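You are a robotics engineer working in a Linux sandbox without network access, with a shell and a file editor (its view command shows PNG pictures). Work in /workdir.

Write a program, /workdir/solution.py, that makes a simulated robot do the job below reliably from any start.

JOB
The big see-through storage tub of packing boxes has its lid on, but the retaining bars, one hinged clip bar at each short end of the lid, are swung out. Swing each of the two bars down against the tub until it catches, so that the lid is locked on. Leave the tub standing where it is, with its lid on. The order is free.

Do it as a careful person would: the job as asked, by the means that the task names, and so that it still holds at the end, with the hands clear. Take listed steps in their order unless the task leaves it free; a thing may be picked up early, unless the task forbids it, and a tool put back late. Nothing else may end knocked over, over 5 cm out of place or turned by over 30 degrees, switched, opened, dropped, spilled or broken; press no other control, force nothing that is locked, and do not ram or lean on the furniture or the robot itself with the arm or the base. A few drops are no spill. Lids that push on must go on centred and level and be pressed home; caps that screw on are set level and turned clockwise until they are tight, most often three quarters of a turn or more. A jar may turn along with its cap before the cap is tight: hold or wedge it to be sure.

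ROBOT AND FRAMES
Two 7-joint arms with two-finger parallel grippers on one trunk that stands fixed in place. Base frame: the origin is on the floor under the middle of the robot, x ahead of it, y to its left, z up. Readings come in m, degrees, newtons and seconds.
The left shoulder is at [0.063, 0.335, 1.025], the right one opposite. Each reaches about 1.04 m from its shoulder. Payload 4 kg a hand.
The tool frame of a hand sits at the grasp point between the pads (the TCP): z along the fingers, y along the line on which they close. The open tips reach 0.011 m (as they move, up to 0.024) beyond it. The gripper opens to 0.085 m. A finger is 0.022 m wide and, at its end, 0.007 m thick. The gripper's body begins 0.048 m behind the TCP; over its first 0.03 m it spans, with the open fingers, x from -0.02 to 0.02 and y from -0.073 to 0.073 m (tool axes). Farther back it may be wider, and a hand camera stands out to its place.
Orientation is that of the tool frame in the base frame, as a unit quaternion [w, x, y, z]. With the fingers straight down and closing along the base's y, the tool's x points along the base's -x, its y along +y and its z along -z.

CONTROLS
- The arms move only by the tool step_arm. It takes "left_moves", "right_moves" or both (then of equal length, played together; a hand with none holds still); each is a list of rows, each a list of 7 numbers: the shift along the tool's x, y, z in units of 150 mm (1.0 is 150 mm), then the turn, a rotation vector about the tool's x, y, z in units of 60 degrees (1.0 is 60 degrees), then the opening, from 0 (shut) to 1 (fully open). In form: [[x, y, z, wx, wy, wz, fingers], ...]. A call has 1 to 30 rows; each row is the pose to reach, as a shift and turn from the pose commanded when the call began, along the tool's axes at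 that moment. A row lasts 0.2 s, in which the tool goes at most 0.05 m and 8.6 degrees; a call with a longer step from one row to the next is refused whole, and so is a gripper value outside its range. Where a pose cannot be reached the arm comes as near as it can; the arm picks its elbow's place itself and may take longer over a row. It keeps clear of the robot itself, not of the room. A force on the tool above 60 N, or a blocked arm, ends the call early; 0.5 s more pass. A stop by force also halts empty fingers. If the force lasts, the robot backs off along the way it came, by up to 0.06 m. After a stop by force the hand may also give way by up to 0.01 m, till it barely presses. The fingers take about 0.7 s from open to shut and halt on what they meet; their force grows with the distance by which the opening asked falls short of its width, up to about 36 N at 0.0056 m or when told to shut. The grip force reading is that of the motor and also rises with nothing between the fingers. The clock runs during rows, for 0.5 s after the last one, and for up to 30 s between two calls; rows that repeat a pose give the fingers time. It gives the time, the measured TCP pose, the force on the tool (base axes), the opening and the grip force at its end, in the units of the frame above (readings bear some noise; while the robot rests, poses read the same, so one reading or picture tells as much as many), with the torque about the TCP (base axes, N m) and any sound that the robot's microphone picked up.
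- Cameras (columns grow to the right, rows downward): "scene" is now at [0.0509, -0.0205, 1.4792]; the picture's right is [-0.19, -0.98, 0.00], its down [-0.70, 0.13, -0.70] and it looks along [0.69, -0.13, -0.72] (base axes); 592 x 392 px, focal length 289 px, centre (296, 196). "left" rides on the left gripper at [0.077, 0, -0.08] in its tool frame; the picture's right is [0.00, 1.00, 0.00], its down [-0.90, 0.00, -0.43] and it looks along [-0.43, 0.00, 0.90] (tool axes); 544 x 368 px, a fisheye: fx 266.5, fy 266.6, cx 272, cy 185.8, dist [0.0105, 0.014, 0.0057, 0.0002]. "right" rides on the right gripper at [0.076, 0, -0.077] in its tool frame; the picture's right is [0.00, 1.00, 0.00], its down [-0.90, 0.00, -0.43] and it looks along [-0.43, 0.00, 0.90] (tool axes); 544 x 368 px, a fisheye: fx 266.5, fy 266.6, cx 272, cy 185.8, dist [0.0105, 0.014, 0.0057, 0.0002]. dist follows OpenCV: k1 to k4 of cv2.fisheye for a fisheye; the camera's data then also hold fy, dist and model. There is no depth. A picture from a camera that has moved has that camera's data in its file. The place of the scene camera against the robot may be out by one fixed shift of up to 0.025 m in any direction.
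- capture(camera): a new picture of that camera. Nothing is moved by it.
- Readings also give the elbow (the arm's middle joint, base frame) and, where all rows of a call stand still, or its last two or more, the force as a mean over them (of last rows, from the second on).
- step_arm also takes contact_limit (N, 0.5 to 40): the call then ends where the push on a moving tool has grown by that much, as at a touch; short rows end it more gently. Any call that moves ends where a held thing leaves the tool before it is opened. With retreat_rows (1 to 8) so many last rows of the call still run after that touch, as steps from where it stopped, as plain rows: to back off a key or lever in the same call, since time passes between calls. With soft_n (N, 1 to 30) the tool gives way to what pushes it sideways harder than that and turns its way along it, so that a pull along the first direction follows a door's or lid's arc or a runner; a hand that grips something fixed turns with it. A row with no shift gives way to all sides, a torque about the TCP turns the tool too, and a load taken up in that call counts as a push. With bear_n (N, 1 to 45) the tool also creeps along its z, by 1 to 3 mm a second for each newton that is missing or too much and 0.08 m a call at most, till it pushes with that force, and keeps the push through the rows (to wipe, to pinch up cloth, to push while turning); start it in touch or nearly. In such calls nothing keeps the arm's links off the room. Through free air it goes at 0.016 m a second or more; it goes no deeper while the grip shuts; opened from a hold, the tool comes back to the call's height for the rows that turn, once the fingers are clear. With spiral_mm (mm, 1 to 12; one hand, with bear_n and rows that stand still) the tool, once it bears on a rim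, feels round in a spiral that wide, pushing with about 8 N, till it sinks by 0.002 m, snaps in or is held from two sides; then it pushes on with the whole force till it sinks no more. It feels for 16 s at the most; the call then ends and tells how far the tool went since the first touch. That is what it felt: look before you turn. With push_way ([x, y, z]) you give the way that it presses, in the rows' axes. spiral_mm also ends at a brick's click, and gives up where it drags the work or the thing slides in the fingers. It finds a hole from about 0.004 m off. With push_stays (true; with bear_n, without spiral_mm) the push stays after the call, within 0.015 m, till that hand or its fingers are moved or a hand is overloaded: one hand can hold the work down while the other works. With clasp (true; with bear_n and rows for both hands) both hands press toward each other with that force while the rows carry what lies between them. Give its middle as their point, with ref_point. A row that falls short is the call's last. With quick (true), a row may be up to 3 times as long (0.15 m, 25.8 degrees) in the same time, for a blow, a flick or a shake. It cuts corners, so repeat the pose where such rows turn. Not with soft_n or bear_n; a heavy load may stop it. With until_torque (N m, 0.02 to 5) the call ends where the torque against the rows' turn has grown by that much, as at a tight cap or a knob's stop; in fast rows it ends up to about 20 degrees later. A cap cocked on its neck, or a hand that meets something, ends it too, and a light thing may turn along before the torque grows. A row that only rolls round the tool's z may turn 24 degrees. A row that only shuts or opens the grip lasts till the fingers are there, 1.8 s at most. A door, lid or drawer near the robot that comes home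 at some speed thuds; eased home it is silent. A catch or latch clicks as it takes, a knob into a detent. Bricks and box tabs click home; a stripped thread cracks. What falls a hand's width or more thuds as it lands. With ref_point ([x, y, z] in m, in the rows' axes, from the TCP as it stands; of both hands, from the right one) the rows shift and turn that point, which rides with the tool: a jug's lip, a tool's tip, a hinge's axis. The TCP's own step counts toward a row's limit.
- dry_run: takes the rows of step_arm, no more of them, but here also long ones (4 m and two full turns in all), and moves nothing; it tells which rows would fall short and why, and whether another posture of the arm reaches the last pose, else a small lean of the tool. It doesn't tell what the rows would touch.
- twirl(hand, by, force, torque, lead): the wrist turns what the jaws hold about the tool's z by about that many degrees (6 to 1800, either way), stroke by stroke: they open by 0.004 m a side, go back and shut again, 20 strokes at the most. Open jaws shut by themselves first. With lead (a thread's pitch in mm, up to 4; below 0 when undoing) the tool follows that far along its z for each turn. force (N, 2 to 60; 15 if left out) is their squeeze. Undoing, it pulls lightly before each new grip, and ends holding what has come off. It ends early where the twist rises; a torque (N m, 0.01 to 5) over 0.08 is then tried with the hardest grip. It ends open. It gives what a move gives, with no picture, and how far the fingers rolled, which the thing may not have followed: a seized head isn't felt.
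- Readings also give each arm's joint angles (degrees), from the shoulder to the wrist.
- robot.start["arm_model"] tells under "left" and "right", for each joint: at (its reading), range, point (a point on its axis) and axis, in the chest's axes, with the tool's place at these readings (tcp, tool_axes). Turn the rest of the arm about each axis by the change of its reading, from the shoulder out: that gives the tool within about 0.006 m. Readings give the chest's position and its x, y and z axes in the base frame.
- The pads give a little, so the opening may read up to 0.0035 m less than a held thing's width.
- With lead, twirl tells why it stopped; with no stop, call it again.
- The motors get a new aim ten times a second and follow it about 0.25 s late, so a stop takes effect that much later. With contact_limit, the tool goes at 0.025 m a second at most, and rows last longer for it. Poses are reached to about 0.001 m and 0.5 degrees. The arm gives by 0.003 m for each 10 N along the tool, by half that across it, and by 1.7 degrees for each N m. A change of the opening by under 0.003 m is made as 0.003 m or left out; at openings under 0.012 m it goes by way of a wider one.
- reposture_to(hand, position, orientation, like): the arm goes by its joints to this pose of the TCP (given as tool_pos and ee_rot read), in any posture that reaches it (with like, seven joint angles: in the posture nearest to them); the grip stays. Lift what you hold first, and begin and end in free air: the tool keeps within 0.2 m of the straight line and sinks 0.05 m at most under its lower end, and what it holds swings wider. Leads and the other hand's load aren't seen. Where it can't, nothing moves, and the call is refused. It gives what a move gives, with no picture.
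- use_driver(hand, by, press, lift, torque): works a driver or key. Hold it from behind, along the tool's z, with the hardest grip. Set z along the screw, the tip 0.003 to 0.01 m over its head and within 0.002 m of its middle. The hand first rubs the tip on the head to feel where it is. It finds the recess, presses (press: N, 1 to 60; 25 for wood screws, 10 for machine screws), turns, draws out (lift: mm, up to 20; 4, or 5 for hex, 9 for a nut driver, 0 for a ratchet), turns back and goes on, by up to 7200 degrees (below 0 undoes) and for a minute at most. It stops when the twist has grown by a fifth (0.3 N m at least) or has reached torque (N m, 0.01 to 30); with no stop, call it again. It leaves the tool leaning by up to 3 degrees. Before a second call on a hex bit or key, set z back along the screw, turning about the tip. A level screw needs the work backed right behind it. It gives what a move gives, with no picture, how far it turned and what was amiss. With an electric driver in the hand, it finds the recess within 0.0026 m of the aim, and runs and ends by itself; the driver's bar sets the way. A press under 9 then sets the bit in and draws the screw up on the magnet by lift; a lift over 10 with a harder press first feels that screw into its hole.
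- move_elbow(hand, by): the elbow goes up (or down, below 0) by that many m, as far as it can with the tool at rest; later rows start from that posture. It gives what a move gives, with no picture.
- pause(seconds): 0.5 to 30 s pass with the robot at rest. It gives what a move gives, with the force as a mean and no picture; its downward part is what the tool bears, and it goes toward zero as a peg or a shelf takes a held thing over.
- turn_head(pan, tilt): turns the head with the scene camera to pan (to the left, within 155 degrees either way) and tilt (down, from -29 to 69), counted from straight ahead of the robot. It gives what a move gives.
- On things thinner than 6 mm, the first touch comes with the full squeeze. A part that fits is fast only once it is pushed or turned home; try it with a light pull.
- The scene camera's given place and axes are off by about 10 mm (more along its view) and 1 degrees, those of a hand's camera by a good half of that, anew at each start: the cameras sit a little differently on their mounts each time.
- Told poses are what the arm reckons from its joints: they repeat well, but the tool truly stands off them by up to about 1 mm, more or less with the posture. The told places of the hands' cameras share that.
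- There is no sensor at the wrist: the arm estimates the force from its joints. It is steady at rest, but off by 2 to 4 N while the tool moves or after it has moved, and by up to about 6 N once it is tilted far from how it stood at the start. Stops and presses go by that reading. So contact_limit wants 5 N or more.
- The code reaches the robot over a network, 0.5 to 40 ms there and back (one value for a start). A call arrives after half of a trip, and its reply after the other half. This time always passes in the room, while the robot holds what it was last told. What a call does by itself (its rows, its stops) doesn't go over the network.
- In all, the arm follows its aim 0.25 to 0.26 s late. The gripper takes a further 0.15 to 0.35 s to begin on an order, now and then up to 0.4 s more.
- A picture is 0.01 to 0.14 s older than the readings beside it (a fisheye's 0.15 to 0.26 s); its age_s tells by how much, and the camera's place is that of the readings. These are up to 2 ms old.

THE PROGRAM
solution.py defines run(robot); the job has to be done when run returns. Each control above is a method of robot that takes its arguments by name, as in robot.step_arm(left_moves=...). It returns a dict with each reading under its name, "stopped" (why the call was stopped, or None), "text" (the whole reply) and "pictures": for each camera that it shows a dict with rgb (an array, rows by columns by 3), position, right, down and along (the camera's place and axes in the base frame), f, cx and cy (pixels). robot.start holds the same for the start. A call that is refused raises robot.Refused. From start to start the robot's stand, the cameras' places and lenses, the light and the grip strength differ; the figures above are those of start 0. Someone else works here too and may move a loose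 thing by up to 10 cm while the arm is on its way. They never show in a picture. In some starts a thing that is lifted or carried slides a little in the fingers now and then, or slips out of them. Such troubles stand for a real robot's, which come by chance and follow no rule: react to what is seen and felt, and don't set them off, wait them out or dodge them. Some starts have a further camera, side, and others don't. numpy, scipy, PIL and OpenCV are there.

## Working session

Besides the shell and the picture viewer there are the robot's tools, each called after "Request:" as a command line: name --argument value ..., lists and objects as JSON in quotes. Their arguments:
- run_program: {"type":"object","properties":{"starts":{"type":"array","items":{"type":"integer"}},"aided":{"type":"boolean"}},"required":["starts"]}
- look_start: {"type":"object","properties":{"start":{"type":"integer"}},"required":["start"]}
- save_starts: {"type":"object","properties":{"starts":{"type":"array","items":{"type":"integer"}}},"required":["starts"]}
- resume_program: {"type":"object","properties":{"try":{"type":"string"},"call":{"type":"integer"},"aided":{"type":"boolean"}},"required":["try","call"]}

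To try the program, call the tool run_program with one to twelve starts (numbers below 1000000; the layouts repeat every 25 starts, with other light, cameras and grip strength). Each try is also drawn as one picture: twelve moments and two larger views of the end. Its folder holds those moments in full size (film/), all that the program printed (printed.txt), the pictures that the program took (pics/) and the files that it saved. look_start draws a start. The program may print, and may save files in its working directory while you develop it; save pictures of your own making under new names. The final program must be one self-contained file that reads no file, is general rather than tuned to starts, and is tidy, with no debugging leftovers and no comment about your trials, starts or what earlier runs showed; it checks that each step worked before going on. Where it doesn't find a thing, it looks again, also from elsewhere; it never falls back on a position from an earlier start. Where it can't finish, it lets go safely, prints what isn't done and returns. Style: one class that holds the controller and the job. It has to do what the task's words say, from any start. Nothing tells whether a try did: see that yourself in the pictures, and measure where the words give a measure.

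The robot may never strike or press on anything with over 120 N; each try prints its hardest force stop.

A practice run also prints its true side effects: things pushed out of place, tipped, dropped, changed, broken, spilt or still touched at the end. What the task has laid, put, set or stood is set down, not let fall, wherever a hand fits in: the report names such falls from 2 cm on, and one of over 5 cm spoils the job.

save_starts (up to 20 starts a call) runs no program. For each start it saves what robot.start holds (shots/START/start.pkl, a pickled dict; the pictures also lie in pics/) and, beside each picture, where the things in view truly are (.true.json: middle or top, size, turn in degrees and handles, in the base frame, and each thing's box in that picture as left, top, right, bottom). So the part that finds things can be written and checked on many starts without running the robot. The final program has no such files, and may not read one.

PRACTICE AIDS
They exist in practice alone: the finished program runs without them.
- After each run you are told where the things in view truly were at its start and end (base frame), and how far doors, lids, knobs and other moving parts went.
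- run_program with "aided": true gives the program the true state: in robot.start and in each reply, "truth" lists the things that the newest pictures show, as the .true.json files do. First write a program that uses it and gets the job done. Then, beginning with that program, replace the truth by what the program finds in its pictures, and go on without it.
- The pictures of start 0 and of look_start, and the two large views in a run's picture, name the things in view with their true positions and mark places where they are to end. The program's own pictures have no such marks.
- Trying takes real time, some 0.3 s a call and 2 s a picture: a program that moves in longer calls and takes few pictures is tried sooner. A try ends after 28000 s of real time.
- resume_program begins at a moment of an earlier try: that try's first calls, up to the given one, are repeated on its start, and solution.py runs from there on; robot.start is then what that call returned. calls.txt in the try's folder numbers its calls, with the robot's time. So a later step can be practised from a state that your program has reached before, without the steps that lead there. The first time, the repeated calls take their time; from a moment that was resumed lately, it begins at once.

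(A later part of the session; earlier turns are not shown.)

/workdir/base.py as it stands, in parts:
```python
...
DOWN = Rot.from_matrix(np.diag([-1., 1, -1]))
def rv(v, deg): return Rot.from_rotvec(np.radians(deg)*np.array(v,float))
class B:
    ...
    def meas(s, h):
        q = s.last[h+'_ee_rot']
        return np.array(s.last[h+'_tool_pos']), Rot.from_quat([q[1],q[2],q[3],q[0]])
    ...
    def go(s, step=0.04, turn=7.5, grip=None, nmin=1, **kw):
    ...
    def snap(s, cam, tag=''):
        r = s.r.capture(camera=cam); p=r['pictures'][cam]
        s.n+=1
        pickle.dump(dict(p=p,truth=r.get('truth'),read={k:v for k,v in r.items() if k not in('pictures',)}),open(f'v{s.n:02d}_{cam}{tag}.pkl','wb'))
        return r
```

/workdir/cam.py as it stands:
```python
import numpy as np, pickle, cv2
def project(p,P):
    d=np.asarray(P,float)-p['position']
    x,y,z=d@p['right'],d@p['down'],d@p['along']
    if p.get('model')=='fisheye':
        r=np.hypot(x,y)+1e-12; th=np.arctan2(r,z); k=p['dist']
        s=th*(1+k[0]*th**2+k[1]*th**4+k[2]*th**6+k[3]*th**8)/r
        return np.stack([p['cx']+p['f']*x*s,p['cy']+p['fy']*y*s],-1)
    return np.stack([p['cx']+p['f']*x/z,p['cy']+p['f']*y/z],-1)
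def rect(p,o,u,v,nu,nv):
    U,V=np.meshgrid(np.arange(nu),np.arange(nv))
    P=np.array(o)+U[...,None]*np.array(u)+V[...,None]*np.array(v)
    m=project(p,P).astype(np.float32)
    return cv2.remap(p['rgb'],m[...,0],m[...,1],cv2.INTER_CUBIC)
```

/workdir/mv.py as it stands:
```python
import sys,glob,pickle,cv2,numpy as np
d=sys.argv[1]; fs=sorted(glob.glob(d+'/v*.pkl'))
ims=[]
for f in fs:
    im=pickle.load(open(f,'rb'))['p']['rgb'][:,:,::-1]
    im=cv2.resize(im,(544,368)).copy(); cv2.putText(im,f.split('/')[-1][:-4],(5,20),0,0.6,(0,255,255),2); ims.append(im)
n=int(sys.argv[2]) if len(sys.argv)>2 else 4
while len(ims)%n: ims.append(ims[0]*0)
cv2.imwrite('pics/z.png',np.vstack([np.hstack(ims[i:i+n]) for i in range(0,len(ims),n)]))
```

```bash
cd /workdir; grep -E '^0\.2' runs/005_start1/printed.txt | cut -c1-260; python3 mv.py runs/005_start1
```

```text
0.2700 1.2200 None L [2.7, 0.3, -0.8] [ 0.1085 -0.5471 -0.0471] R [-1.1, -1.9, -2.6] [-0.2915  0.0471  0.0529] [39.8, 39.8] [0.58, 0.0, 1.153] []
0.2580 1.1750 None L [4.2, 0.2, 1.5] [ 0.0085 -0.6471  0.1529] R [-1.3, -0.7, -3.0] [-0.9915  0.3471 -0.8471] [39.8, 39.8] [0.58, 0.0, 1.153] []
0.2549 1.1713 None L [3.2, 0.2, 0.5] [ 0.1085 -0.4882  0.6024] R [-0.7, -0.4, -2.8] [-0.2915 -0.7118  0.0024] [39.8, 39.8] [0.58, 0.0, 1.153] []
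0.2550 1.1690 None L [3.7, -0.5, 1.8] [ 0.2085 -0.6471  0.2529] R [-0.7, -0.3, -2.9] [ 0.0085 -0.5529  0.2529] [39.8, 39.8] [0.58, 0.0, 1.153] []
0.2549 1.1667 None L [1.4, 0.7, 2.8] [ 0.2085 -0.5882  0.4033] R [-0.5, -0.4, -2.8] [-0.0915 -0.6118  0.4033] [39.8, 39.8] [0.58, 0.0, 1.153] []
0.2548 1.1645 None L [3.6, -0.9, 1.1] [ 0.0085 -0.5116  0.0476] R [-0.8, -0.5, -2.0] [-0.2915 -0.2884 -0.2524] [39.8, 39.8] [0.58, 0.0, 1.153] []
0.2545 1.1623 None L [2.2, 1.5, 0.3] [ 0.1085 -0.2177  0.2796] R [-1.0, 0.0, -1.7] [-0.5915 -0.8823  0.0796] [39.8, 39.8] [0.58, 0.0, 1.153] []
0.2541 1.1601 None L [1.6, 0.4, 0.1] [ 0.1085 -1.0075  0.2931] R [0.1, 0.8, -1.3] [-0.2915  0.6075  0.4931] [39.6, 39.9] [0.58, 0.0, 1.153] []
0.2535 1.1579 None L [3.8, 0.4, 0.9] [ 0.0085 -0.2819  1.0821] R [-0.7, 0.5, 0.9] [-0.1915  0.4819  0.8821] [37.8, 39.3] [0.58, 0.0, 1.153] []
0.2529 1.1557 None L [2.8, 0.0, 5.5] [ 0.0085 -0.3425  0.8406] R [-0.7, 1.5, -0.2] [-0.3915  0.2425  0.7406] [34.8, 36.3] [0.58, 0.0, 1.153] []
0.2521 1.1536 None L [1.7, -2.0, 1.8] [ 0.1085 -0.3911 -0.0373] R [-0.4, 2.1, -0.8] [-0.2915  0.8911  0.1627] [31.1, 31.5] [0.58, 0.0, 1.153] []
0.2513 1.1515 None L [3.1, -0.6, 2.1] [ 0.5085 -0.4296 -0.1574] R [-0.9, 1.2, -1.0] [-0.5915  0.7296  0.0426] [28.0, 28.0] [0.58, 0.0, 1.153] []
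0.2503 1.1495 None L [1.9, 0.8, 0.8] [ 0.4085 -0.2604 -0.2255] R [-1.0, 0.8, -0.2] [-0.4915  0.7604  0.4745] [25.6, 24.6] [0.58, 0.0, 1.153] []
0.2492 1.1475 None L [2.3, 1.0, 1.9] [ 0.1085 -0.2862 -0.1471] R [-2.8, 0.9, -0.9] [-0.4915  0.7862  0.3529] [22.3, 21.3] [0.58, 0.0, 1.153] []
0.2481 1.1456 None L [3.0, 0.7, 1.6] [ 0.3085 -0.6099 -0.5276] R [-1.9, 1.8, 0.1] [-0.1915  0.3099  0.4724] [19.3, 17.6] [0.58, 0.0, 1.153] []
0.2468 1.1437 None L [2.3, 1.0, 0.0] [ 0.0085 -0.2348 -0.0723] R [-1.3, 1.7, -0.1] [-0.0915  0.2348  0.4277] [16.6, 14.8] [0.58, 0.0, 1.153] []
0.2454 1.1419 None L [3.4, 0.4, 0.2] [-0.2915 -0.4644  0.0137] R [-0.4, 0.2, -0.8] [-0.4915 -0.1356  0.2137] [12.3, 11.4] [0.58, 0.0, 1.153] []
0.2440 1.1402 None L [3.6, 1.1, 0.3] [-0.1915 -0.7023 -0.4745] R [-1.4, -0.5, -2.9] [-0.4915 -0.3977 -0.8745] [0.1, 0.1] [0.58, 0.0, 1.153] ['heard: click, click']
0.2424 1.1386 None L [2.5, 1.6, 1.9] [ 0.1085 -0.5527  0.1585] R [-1.8, -0.9, -2.1] [-0.3915 -0.1473  0.0585] [0.1, 0.1] [0.58, 0.0, 1.153] []
0.2408 1.1370 None L [1.5, -0.4, 0.7] [-0.0915 -0.7197 -0.3919] R [-0.8, -0.6, -1.8] [-0.4915 -0.1803  0.1081] [0.1, 0.1] [0.58, 0.0, 1.153] []
0.2391 1.1356 None L [3.0, 2.5, 0.6] [0.0085 0.5921 0.0702] R [-2.0, -1.2, -2.0] [-0.1915 -0.0921 -0.0298] [-0.0, -0.0] [0.58, 0.0, 1.153] []
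0.2373 1.1342 None L [2.9, 5.2, 1.8] [0.0085 1.5781 1.1406] R [-0.5, -3.1, -0.2] [-0.1915 -1.0781  0.9406] [-0.0, -0.0] [0.58, 0.0, 1.153] []
0.2354 1.1329 None L [0.7, 6.2, 3.8] [0.0085 3.2334 2.1157] R [-2.2, -5.3, 1.5] [-0.1915 -2.6334  1.9157] [-0.0, -0.0] [0.58, 0.0, 1.153] []
0.2335 1.1318 None L [1.5, 8.8, 6.0] [-0.0915  5.1529  3.292 ] R [-3.5, -7.4, 3.5] [-0.2915 -4.1529  2.892 ] [-0.0, -0.0] [0.58, 0.0, 1.153] []
0.2315 1.1307 None L [-0.6, 11.7, 7.3] [-0.0915  7.1313  4.2662] R [-3.9, -10.8, 5.2] [-0.2915 -5.9313  3.7662] [-0.0, -0.0] [0.58, 0.0, 1.153] []
0.2700 1.1450 None L [2.6, -2.0, -0.4] [ 0.0085 -0.1471  0.0529] R [0.0, -1.0, -1.7] [-0.6915 -0.0529 -0.1471] [-0.0, -0.0] [0.58, 0.0, 1.153] []
0.2800 1.2200 None L [1.4, 0.1, -3.1] [-0.0915 -0.4471 -0.5471] R [0.3, -0.8, -3.3] [-0.7915 -0.2529 -0.2471] [-0.0, -0.0] [0.58, 0.0, 1.153] []
```

View /workdir/pics/z.png

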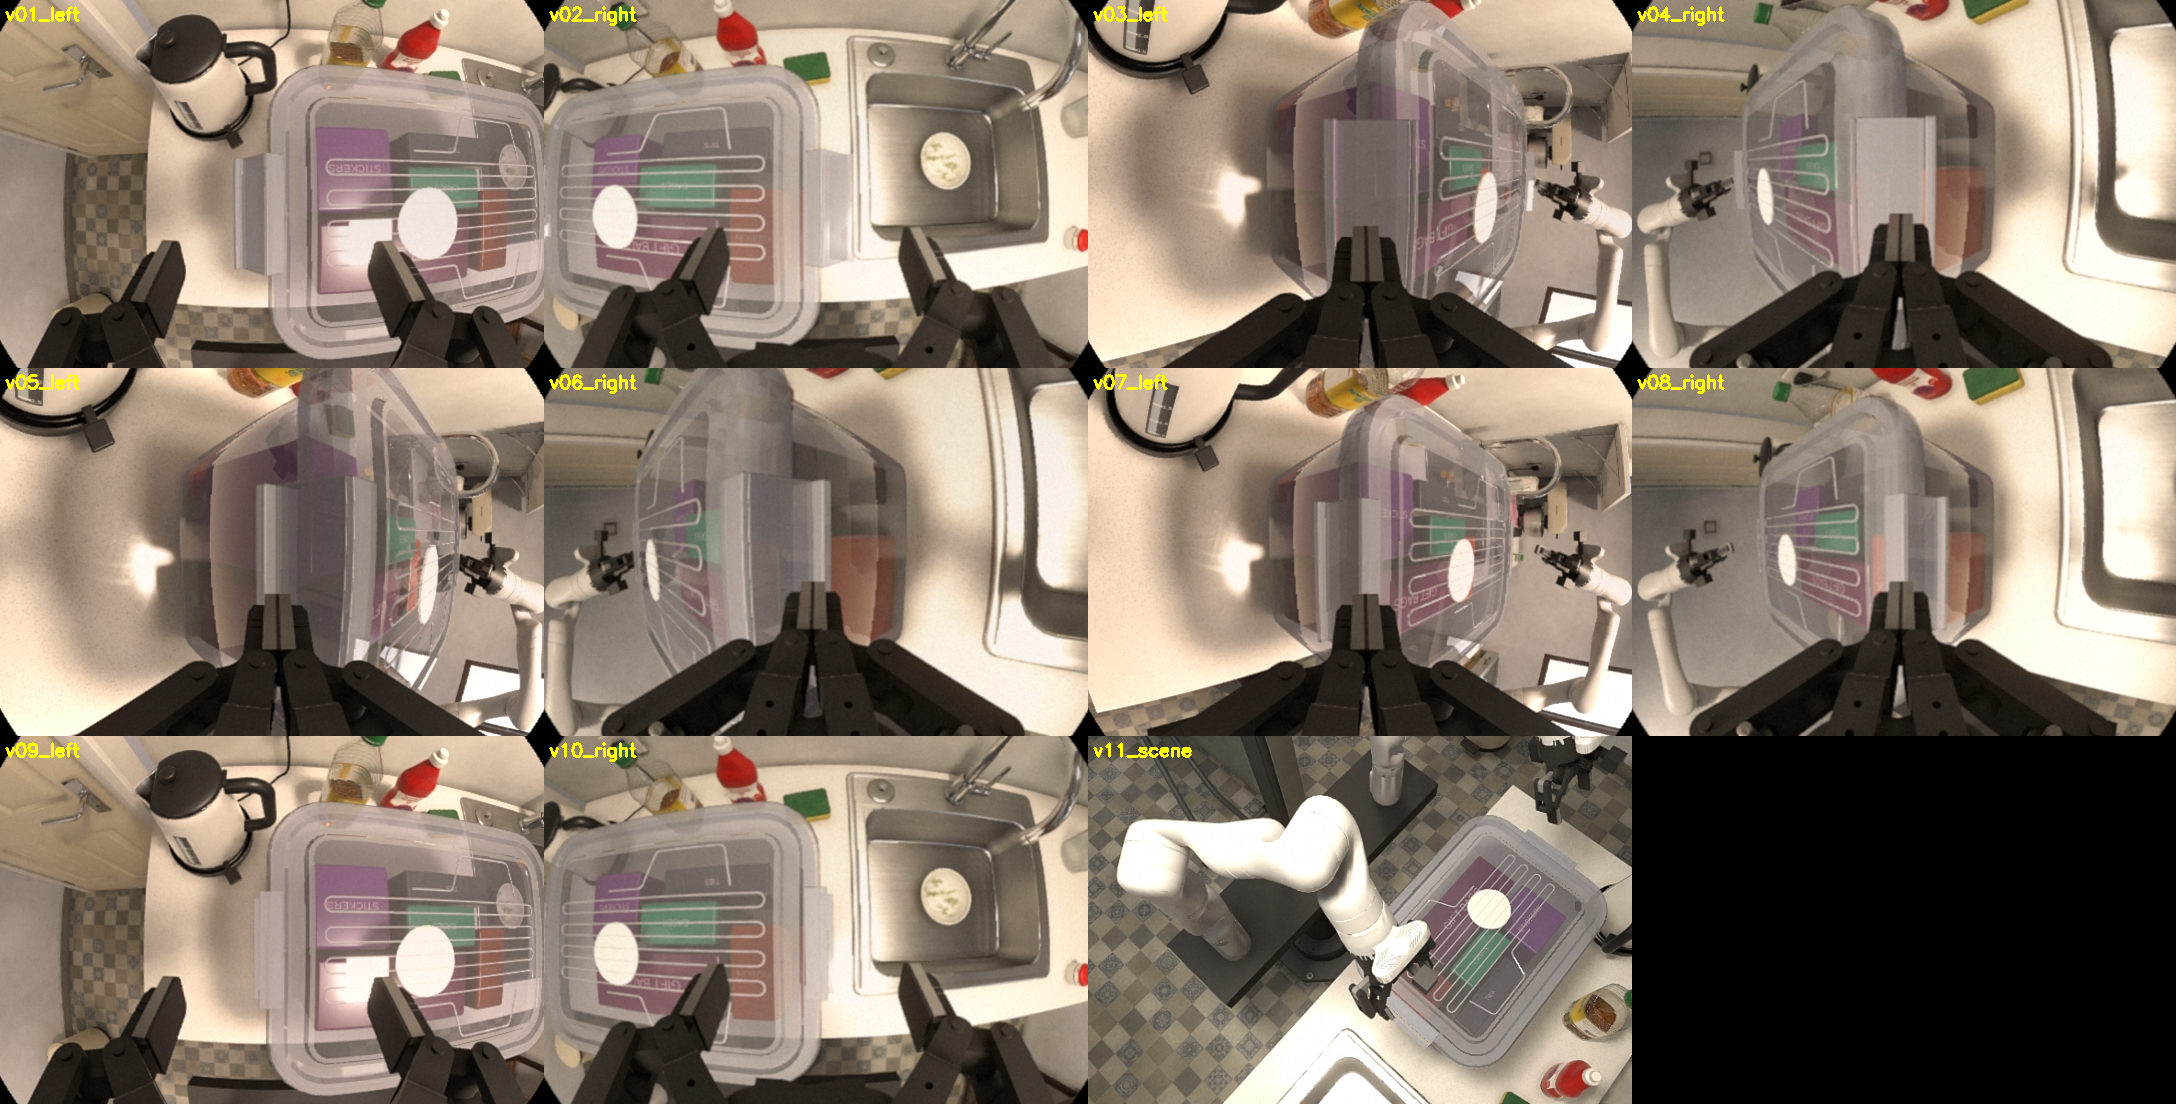

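```bash
cd /workdir; python3 - <<'E'
from cam import *
out=[]
s=0.0003
for f in ('runs/005_start1/v09_left','runs/005_start1/v10_right'):
    p=pickle.load(open(f'{f}.pkl','rb'))['p']
    im=rect(p,[0.58+0.2,0.3,1.167],[0,-s,0],[-s,0,0],2000,1333)[:,:,::-1].copy()
    out.append(im)
im=np.hstack([out[0][:,:1000],out[1][:,1000:]])
im=cv2.convertScaleAbs(im,alpha=1.6,beta=-90)
for k in range(-15,16):
    x=int(1000-k*0.02/s); cv2.line(im,(x,0),(x,25),(0,0,255),1); cv2.putText(im,'%d'%(k*20),(x+2,15),0,0.45,(0,0,255),1)
    y=int(666.7-k*0.02/s); cv2.line(im,(0,y),(25,y),(0,0,255),1); cv2.putText(im,'%d'%(k*20),(2,y-2),0,0.45,(0,0,255),1)
cv2.imwrite('pics/z.png',im)
E
```

```text
(no output)
```

View /workdir/pics/z.png

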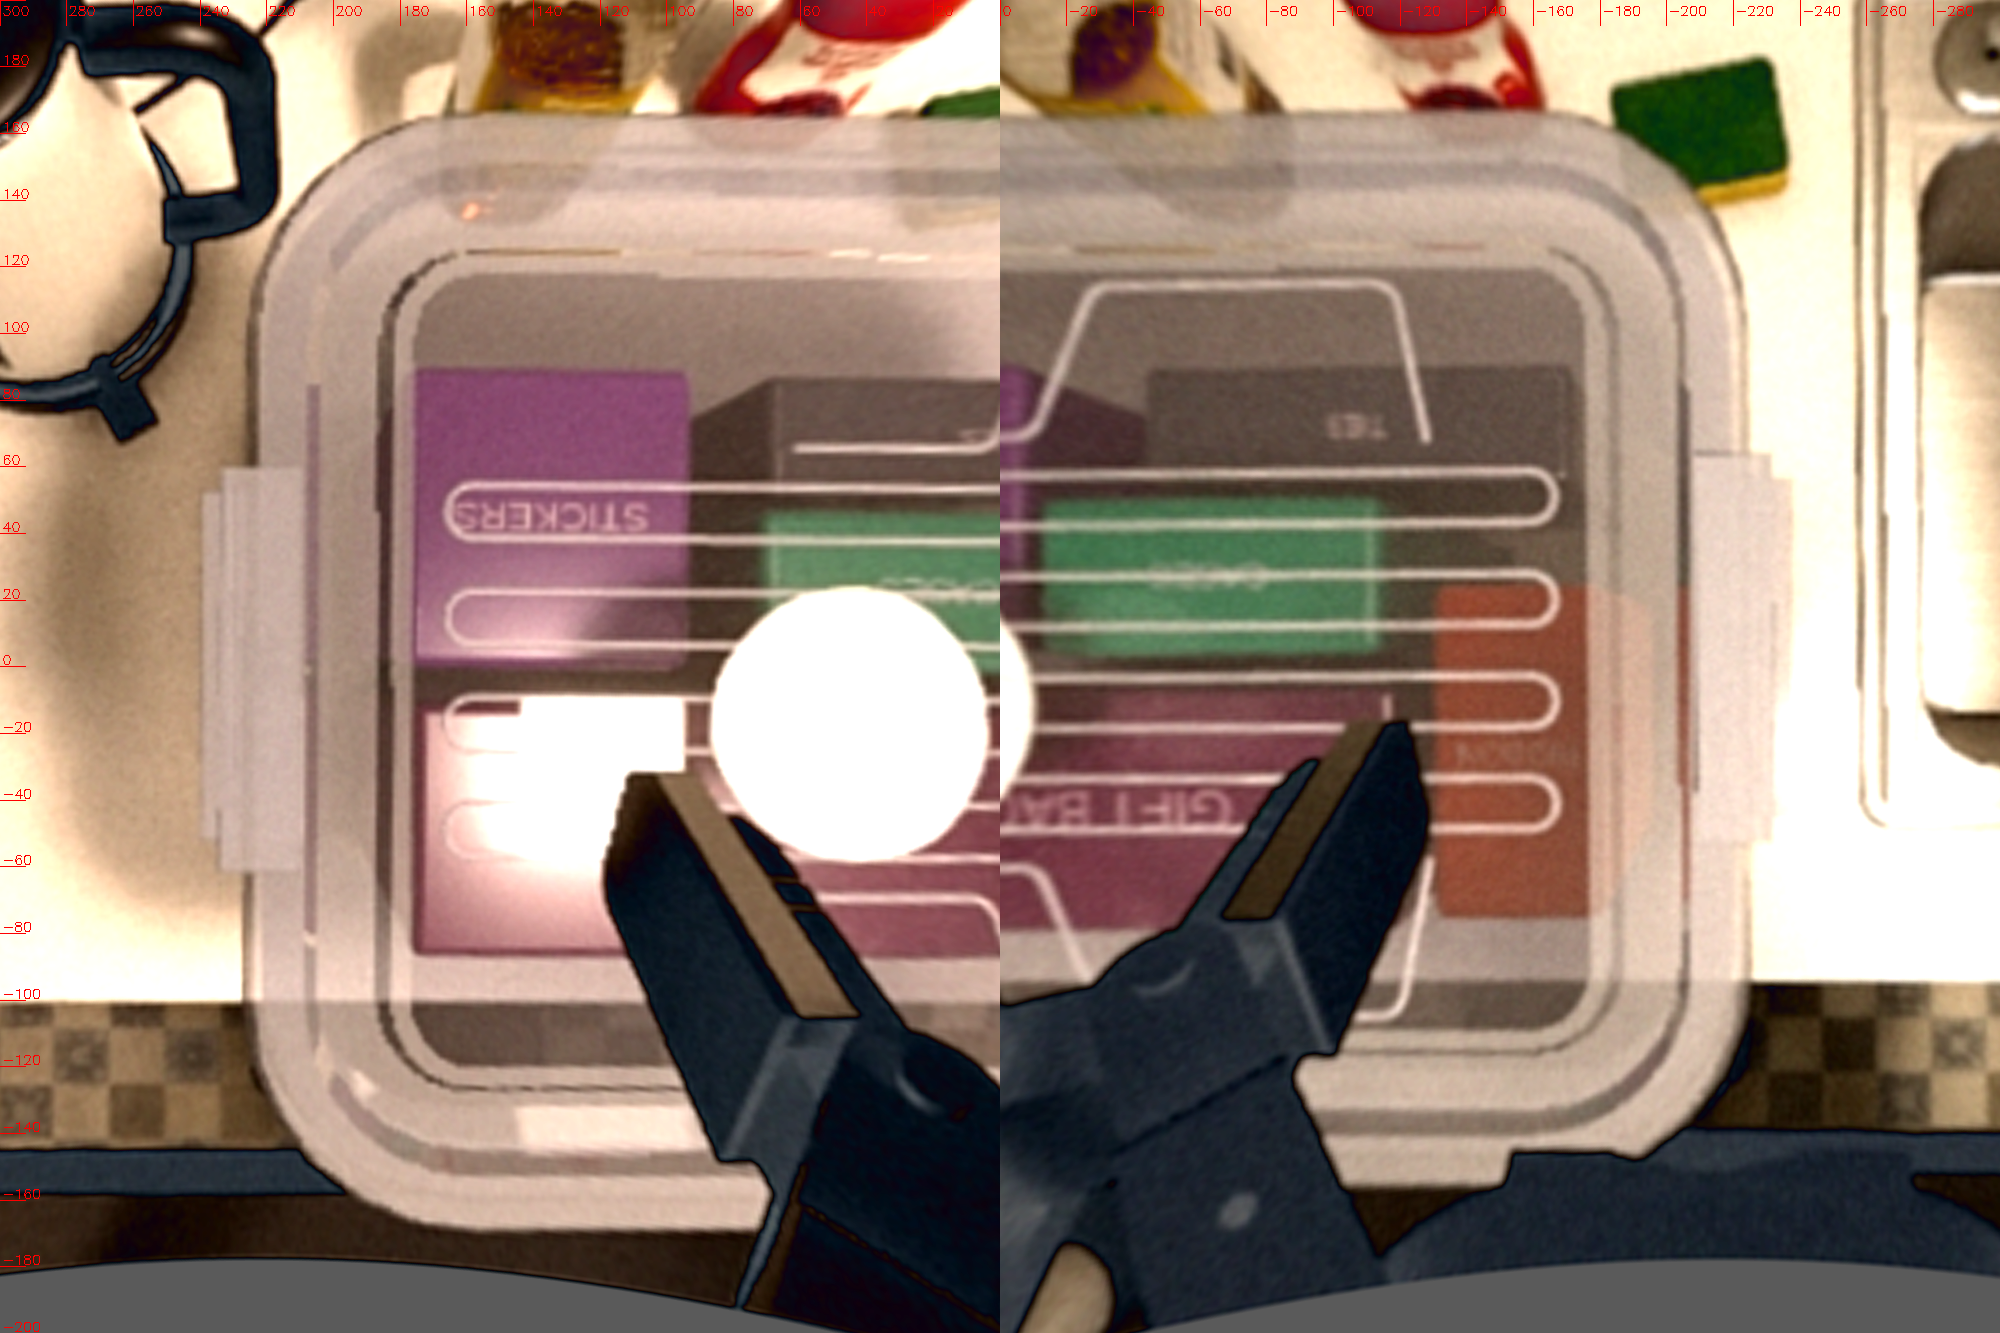

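```bash
cd /workdir; cat > e3.py <<'E'
def ori(sg,pitch,lean,roll):
    return rv([1,0,0],-sg*lean)*rv([0,1,0],-pitch)*DOWN*rv([0,0,1],-roll)
def run(robot):
    b=B(robot)
    T={t['name']:t for t in robot.start['truth']}
    c=np.array(T['storage tub lid']['centre'])
    cx,cy=c[:2]
    def both(x,y,z,pitch,lean,roll,**kw):
        b.go(left=([cx+x,cy+y,z],ori(1,pitch,lean,roll)),right=([cx+x,cy-y,z],ori(-1,pitch,lean,roll)),**kw)
    b.go(left=(b.cmd['left'][0]+[0,0,0.05],ori(1,35,0,10)),right=(b.cmd['right'][0]+[0,0,0.05],ori(-1,35,0,10)),grip=0)
    both(-0.06,0.22,1.33,35,0,95)
    robot.pause(seconds=0.5)
    b.snap('left','_mid');b.snap('right','_mid')
    both(-0.04,0.21,1.33,30,0,180)
    robot.pause(seconds=0.5)
    b.snap('left','_over');b.snap('right','_over');b.snap('scene','_over')
    def tip(h,y,z,quiet=False,**kw):
        sg=1 if h=='left' else -1
        R=ori(sg,20,45,180)
        p=np.array([cx,cy+sg*y,z])-R.apply([0,0,0.024])
        b.go(**{h:(p,R)},**kw)
        L=b.last; T={t['name']:t for t in L.get('truth',[])}
        print(h,'%.4f %.4f'%(y,z),L['stopped'],L[h+'_force'],(b.meas(h)[0]-p)*1000,[t['now'] for n,t in T.items() if 'clip' in n],T.get('storage tub lid',{}).get('centre'),L.get('heard'))
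        return 'click' in L['text']
    for h in ('left','right'):
        tip(h,0.27,1.235)
        robot.pause(seconds=0.5)
        b.snap(h,'_ready')
        r=0.040
        tip(h,0.255,1.18)
        for a in range(0,70,4):
            if tip(h,0.212+r*np.cos(np.radians(a)),1.169-r*np.sin(np.radians(a))) or np.linalg.norm(b.last[h+'_force'])>20: break
        tip(h,0.27,1.17)
        tip(h,0.27,1.235)
        robot.pause(seconds=0.5)
        b.snap(h,'_done')
    both(-0.04,0.21,1.33,30,0,180)
    robot.pause(seconds=0.5)
    b.snap('left','_end');b.snap('right','_end'); b.snap('scene','_end')
E
cat base.py e3.py > solution.py
```

```text
(no output)
```

Request:
run_program --starts '[0,2,4,8,9,16,20,21]' --aided true

```text
start 0: the program ran to its end; ended at 42 s after 54 calls; force stops 0; side effects: none; picture: runs/006_start0/film.png
truly, at the start (base frame, m): storage tub's left clip middle [0.53, -0.29, 1.158], turned to 39.8 degrees (shut 0.0, open 40.0); storage tub's right clip middle [0.53, 0.191, 1.158], turned to 39.8 degrees (shut 0.0, open 40.0); dropped paper liner middle [0.514, -0.008, 1.167], its own corners [[0.544, -0.036, 1.167], [0.543, 0.023, 1.167], [0.484, 0.02, 1.167], [0.485, -0.039, 1.167]], 100% lying open; storage tub lid middle [0.53, -0.05, 1.153], turned 90.0 degrees; gift bag box middle [0.467, -0.012, 1.005], turned 90.0 degrees; storage tub middle [0.53, -0.05, 1.032], turned 90.0 degrees; sticker box middle [0.586, 0.062, 1.007], turned 90.0 degrees; cake case box middle [0.558, -0.074, 1.015], turned 90.0 degrees; ribbon box middle [0.49, -0.186, 1.01], turned 90.0 degrees
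truly, at the end (base frame, m): storage tub's left clip middle [0.53, -0.277, 1.143], turned to 0.1 degrees (shut 0.0, open 40.0); storage tub's right clip middle [0.53, 0.177, 1.143], turned to 0.0 degrees (shut 0.0, open 40.0); dropped paper liner middle [0.514, -0.008, 1.167], its own corners [[0.544, -0.036, 1.167], [0.543, 0.023, 1.167], [0.484, 0.02, 1.167], [0.485, -0.039, 1.167]], 100% lying open; storage tub lid middle [0.53, -0.05, 1.153], turned 90.0 degrees; ribbon box middle [0.49, -0.186, 1.01], turned 90.0 degrees; sticker box middle [0.586, 0.062, 1.007], turned 90.0 degrees; kettle lid middle [0.76, 0.295, 1.125], turned to -0.0 degrees (shut 0.0, open 82.0); storage tub middle [0.53, -0.05, 1.032], turned 90.0 degrees; gift bag box middle [0.467, -0.012, 1.005], turned 90.0 degrees; cake case box middle [0.558, -0.074, 1.015], turned 90.0 degrees; twist tie box middle [0.62, -0.117, 1.0], turned 90.0 degrees; lid middle [0.82, 0.03, 1.177], turned -90.0 degrees; kettle switch middle [0.663, 0.243, 0.948], turned to 0.0 degrees (shut 0.0, open 14.0); kettle middle [0.76, 0.267, 1.024], turned -90.0 degrees
truly, parts that move: storage tub's left clip turns from 0 (shut) to 40 (open) degrees: 39.8 at the start, 0.1 to 39.9 on the way, 0.1 at the end; storage tub's right clip turns from 0 (shut) to 40 (open) degrees: 39.8 at the start, 0 to 39.8 on the way, 0 at the end; kettle lid turns from 0 (shut) to 82 (open) degrees: -0 at the start, -0 to -0 on the way, -0 at the end; kettle switch turns from 0 (shut) to 14 (open) degrees: 0 at the start, 0 to 0 on the way, 0 at the end; tap spout turns from 0 (shut) to 60 (open) degrees: 0 at the start, 0 to 0 on the way, 0 at the end
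0.4085  0.3652 -0.5663] [39.9, 30.1] [0.53, -0.05, 1.153] None
left 0.2485 1.1527 None [2.5, 1.4, 2.9] [-0.0915 -0.7889 -0.0776] [39.9, 24.1] [0.53, -0.05, 1.153] None
left 0.2473 1.1502 None [2.8, 2.3, 2.2] [-0.2915 -0.365   0.4317] [39.9, 20.7] [0.53, -0.05, 1.153] None
left 0.2459 1.1478 None [2.2, 1.7, 1.7] [ 0.3085 -0.269   0.5497] [39.9, 16.6] [0.53, -0.05, 1.153] None
left 0.2444 1.1455 None [2.1, 0.1, 1.4] [ 0.4085 -0.4078  0.1643] [39.9, 12.2] [0.53, -0.05, 1.153] None
left 0.2426 1.1433 None [1.7, -1.6, 1.1] [-0.0915 -0.7889 -0.2356] [39.9, 0.1] [0.53, -0.05, 1.153] click
left 0.2700 1.1700 None [1.2, 0.1, 0.5] [ 0.3085 -0.0471  0.2529] [39.9, 0.1] [0.53, -0.05, 1.153] None
left 0.2700 1.2350 None [-1.0, 1.2, 2.3] [-0.0915 -0.3471  0.6529] [39.9, 0.1] [0.53, -0.05, 1.153] None
right 0.2700 1.2350 None [-2.0, 0.6, 1.0] [-0.0915 -0.0529  0.4529] [39.9, 0.1] [0.53, -0.05, 1.153] None
right 0.2550 1.1800 None [-1.8, -0.4, 2.1] [ 0.0085  0.5471 -0.2471] [39.9, 0.1] [0.53, -0.05, 1.153] None
right 0.2520 1.1690 None [-2.6, 0.1, 2.7] [-0.1915  0.4471 -0.2471] [39.9, 0.1] [0.53, -0.05, 1.153] None
right 0.2519 1.1662 None [-2.5, 1.0, 2.6] [ 0.0085  0.3497 -0.8569] [39.9, 0.1] [0.53, -0.05, 1.153] None
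right 0.2516 1.1634 None [-3.0, 0.8, 2.6] [-0.0915  0.0578  0.0198] [39.9, 0.1] [0.53, -0.05, 1.153] None
right 0.2511 1.1607 None [-2.6, 0.0, 2.3] [ 0.0085 -0.527  -0.3306] [39.9, 0.1] [0.53, -0.05, 1.153] None
right 0.2505 1.1580 None [-2.3, -1.3, 3.4] [ 0.0085 -1.0024  1.0784] [38.8, 0.1] [0.53, -0.05, 1.153] None
right 0.2496 1.1553 None [-1.8, -1.5, 2.6] [-0.5915 -0.8652  0.3337] [33.9, 0.1] [0.53, -0.05, 1.153] None
right 0.2485 1.1527 None [-1.6, -1.0, 1.5] [-0.1915 -0.1111 -0.4776] [27.0, 0.1] [0.53, -0.05, 1.153] None
right 0.2473 1.1502 None [-2.1, -0.4, 2.1] [-0.1915 -0.535   0.1317] [23.9, 0.0] [0.53, -0.05, 1.153] None
right 0.2459 1.1478 None [-2.3, 0.2, 1.7] [-1.0915 -0.131  -0.1503] [18.4, 0.0] [0.53, -0.05, 1.153] None
right 0.2444 1.1455 None [-2.7, 0.2, 0.8] [-0.3915 -0.1922 -0.5357] [14.5, 0.0] [0.53, -0.05, 1.153] None
right 0.2426 1.1433 None [-2.5, -0.3, 0.4] [ 0.2085 -0.5111  0.1644] [10.8, 0.0] [0.53, -0.05, 1.153] None
right 0.2408 1.1412 None [-1.9, -0.5, 1.0] [-0.4915  0.6207  0.1392] [0.1, 0.0] [0.53, -0.05, 1.153] click
right 0.2700 1.1700 None [-1.8, 1.2, 0.9] [-0.2915 -0.0529 -0.1471] [0.1, 0.0] [0.53, -0.05, 1.153] None
right 0.2700 1.2350 None [-2.2, -0.8, 0.5] [-0.5915 -0.1529  0.0529] [0.1, 0.0] [0.53, -0.05, 1.153] None

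start 2: the program ran to its end; ended at 44 s after 54 calls; force stops 0; side effects: none; picture: runs/006_start2/film.png
truly, at the start (base frame, m): storage tub's left clip middle [0.53, -0.24, 1.158], turned to 39.8 degrees (shut 0.0, open 40.0); storage tub's right clip middle [0.53, 0.241, 1.158], turned to 39.8 degrees (shut 0.0, open 40.0); dropped paper liner middle [0.514, 0.042, 1.167], its own corners [[0.544, 0.014, 1.167], [0.543, 0.073, 1.167], [0.484, 0.07, 1.167], [0.485, 0.011, 1.167]], 100% lying open; storage tub lid middle [0.53, 0.0, 1.153], turned 90.0 degrees; gift bag box middle [0.467, 0.038, 1.005], turned 90.0 degrees; storage tub middle [0.53, 0.0, 1.032], turned 90.0 degrees; sticker box middle [0.586, 0.112, 1.007], turned 90.0 degrees; cake case box middle [0.558, -0.024, 1.015], turned 90.0 degrees; ribbon box middle [0.49, -0.136, 1.01], turned 90.0 degrees; twist tie box middle [0.62, -0.067, 1.0], turned 90.0 degrees
truly, at the end (base frame, m): storage tub's left clip middle [0.53, -0.227, 1.143], turned to 0.1 degrees (shut 0.0, open 40.0); storage tub's right clip middle [0.53, 0.227, 1.143], turned to 0.0 degrees (shut 0.0, open 40.0); dropped paper liner middle [0.514, 0.042, 1.167], its own corners [[0.544, 0.014, 1.167], [0.543, 0.073, 1.167], [0.484, 0.07, 1.167], [0.485, 0.011, 1.167]], 100% lying open; storage tub lid middle [0.53, 0.0, 1.153], turned 90.0 degrees; ribbon box middle [0.49, -0.136, 1.01], turned 90.0 degrees; sticker box middle [0.586, 0.112, 1.007], turned 90.0 degrees; kettle lid middle [0.76, 0.345, 1.125], turned to -0.0 degrees (shut 0.0, open 82.0); storage tub middle [0.53, 0.0, 1.032], turned 90.0 degrees; gift bag box middle [0.467, 0.038, 1.005], turned 90.0 degrees; cake case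 box middle [0.558, -0.024, 1.015], turned 90.0 degrees; twist tie box middle [0.62, -0.067, 1.0], turned 90.0 degrees; lid middle [0.82, 0.08, 1.177], turned -90.0 degrees; kettle switch middle [0.663, 0.293, 0.948], turned to 0.0 degrees (shut 0.0, open 14.0); kettle middle [0.76, 0.317, 1.024], turned -90.0 degrees
truly, parts that move: storage tub's left clip turns from 0 (shut) to 40 (open) degrees: 39.8 at the start, 0.1 to 39.9 on the way, 0.1 at the end; storage tub's right clip turns from 0 (shut) to 40 (open) degrees: 39.8 at the start, 0 to 39.8 on the way, 0 at the end; kettle lid turns from 0 (shut) to 82 (open) degrees: -0 at the start, -0 to -0 on the way, -0 at the end; kettle switch turns from 0 (shut) to 14 (open) degrees: 0 at the start, 0 to 0 on the way, 0 at the end; tap spout turns from 0 (shut) to 60 (open) degrees: 0 at the start, 0 to 0 on the way, 0 at the end
 None
left 0.2496 1.1553 None [0.6, 0.6, 1.1] [-0.0915 -0.4348 -0.1663] [39.9, 28.0] [0.53, 0.0, 1.153] None
left 0.2485 1.1527 None [0.3, 1.0, 0.4] [0.2085 0.1111 0.1224] [39.9, 24.6] [0.53, 0.0, 1.153] None
left 0.2473 1.1502 None [0.7, 2.0, 0.5] [ 0.3085 -0.165   0.3317] [39.9, 19.8] [0.53, 0.0, 1.153] None
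left 0.2459 1.1478 None [0.7, 1.4, 0.7] [-0.1915 -0.269   0.3497] [39.9, 15.3] [0.53, 0.0, 1.153] None
left 0.2444 1.1455 None [0.6, 1.4, 0.4] [ 0.1085 -0.3078  0.1643] [39.9, 11.2] [0.53, 0.0, 1.153] None
left 0.2426 1.1433 None [-0.2, 0.9, 1.2] [ 0.0085 -0.4889 -0.3356] [39.9, 0.1] [0.53, 0.0, 1.153] click
left 0.2700 1.1700 None [-0.7, 1.1, -0.8] [ 0.4085 -0.3471 -0.0471] [39.9, 0.1] [0.53, 0.0, 1.153] None
left 0.2700 1.2350 None [-1.0, 1.7, -0.5] [-0.1915 -0.0471  0.0529] [39.9, 0.1] [0.53, 0.0, 1.153] None
right 0.2700 1.2350 None [-1.6, 0.3, 0.6] [-0.9915 -0.1529  0.4529] [39.9, 0.1] [0.53, 0.0, 1.153] None
right 0.2550 1.1800 None [-0.1, -2.6, 1.5] [-0.9915 -0.2529 -0.5471] [39.9, 0.1] [0.53, 0.0, 1.153] None
right 0.2520 1.1690 None [-0.9, -3.2, 2.9] [-0.4915  0.2471 -0.2471] [39.9, 0.1] [0.53, 0.0, 1.153] None
right 0.2519 1.1662 None [-0.2, -1.2, 2.0] [-0.5915 -0.0503  0.0431] [39.9, 0.1] [0.53, 0.0, 1.153] None
right 0.2516 1.1634 None [0.6, 1.0, 0.4] [-0.4915 -0.2422  0.3198] [39.9, 0.1] [0.53, 0.0, 1.153] None
right 0.2511 1.1607 None [-0.3, -2.1, 2.1] [-0.4915 -0.727   0.2694] [39.9, 0.1] [0.53, 0.0, 1.153] None
right 0.2505 1.1580 None [0.8, -4.1, 3.6] [-0.1915 -1.2024  0.8784] [38.2, 0.1] [0.53, 0.0, 1.153] None
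right 0.2496 1.1553 None [-0.8, -1.9, 3.6] [-0.1915 -0.6652  0.4337] [32.7, 0.1] [0.53, 0.0, 1.153] None
right 0.2485 1.1527 None [0.9, -1.5, 2.5] [-0.3915 -0.1111 -0.1776] [26.8, 0.1] [0.53, 0.0, 1.153] None
right 0.2473 1.1502 None [-1.3, -3.1, 0.6] [-0.8915 -0.035   0.1317] [22.1, 0.0] [0.53, 0.0, 1.153] None
right 0.2459 1.1478 None [-1.7, 0.0, 2.1] [-0.0915 -0.631   0.3497] [19.3, 0.0] [0.53, 0.0, 1.153] None
right 0.2444 1.1455 None [0.4, -1.6, 1.7] [ 0.2085 -0.7922  0.2643] [15.2, 0.0] [0.53, 0.0, 1.153] None
right 0.2426 1.1433 None [1.6, -1.9, 1.9] [-0.5915 -0.6111  0.1644] [10.3, 0.0] [0.53, 0.0, 1.153] None
right 0.2408 1.1412 None [0.6, -2.1, 2.0] [-0.4915 -0.2793  0.2392] [0.1, 0.0] [0.53, 0.0, 1.153] click
right 0.2700 1.1700 None [-0.5, -0.2, -0.8] [-0.6915 -1.3529  0.7529] [0.1, 0.0] [0.53, 0.0, 1.153] None
right 0.2700 1.2350 None [-1.0, -0.4, 1.0] [-0.1915 -0.9529  0.7529] [0.1, 0.0] [0.53, 0.0, 1.153] None

start 4: the program ran to its end; ended at 46 s after 55 calls; force stops 0; side effects: none; picture: runs/006_start4/film.png
truly, at the start (base frame, m): storage tub's left clip middle [0.58, -0.24, 1.158], turned to 39.8 degrees (shut 0.0, open 40.0); storage tub's right clip middle [0.58, 0.24, 1.158], turned to 39.8 degrees (shut 0.0, open 40.0); dropped paper liner middle [0.564, 0.042, 1.167], its own corners [[0.594, 0.014, 1.167], [0.593, 0.072, 1.167], [0.535, 0.07, 1.167], [0.535, 0.011, 1.167]], 100% lying open; storage tub lid middle [0.58, 0.0, 1.153], turned 90.0 degrees; gift bag box middle [0.517, 0.038, 1.005], turned 90.0 degrees; storage tub middle [0.58, 0.0, 1.032], turned 90.0 degrees; sticker box middle [0.636, 0.112, 1.007], turned 90.0 degrees; cake case box middle [0.608, -0.024, 1.015], turned 90.0 degrees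; ribbon box middle [0.54, -0.136, 1.01], turned 90.0 degrees
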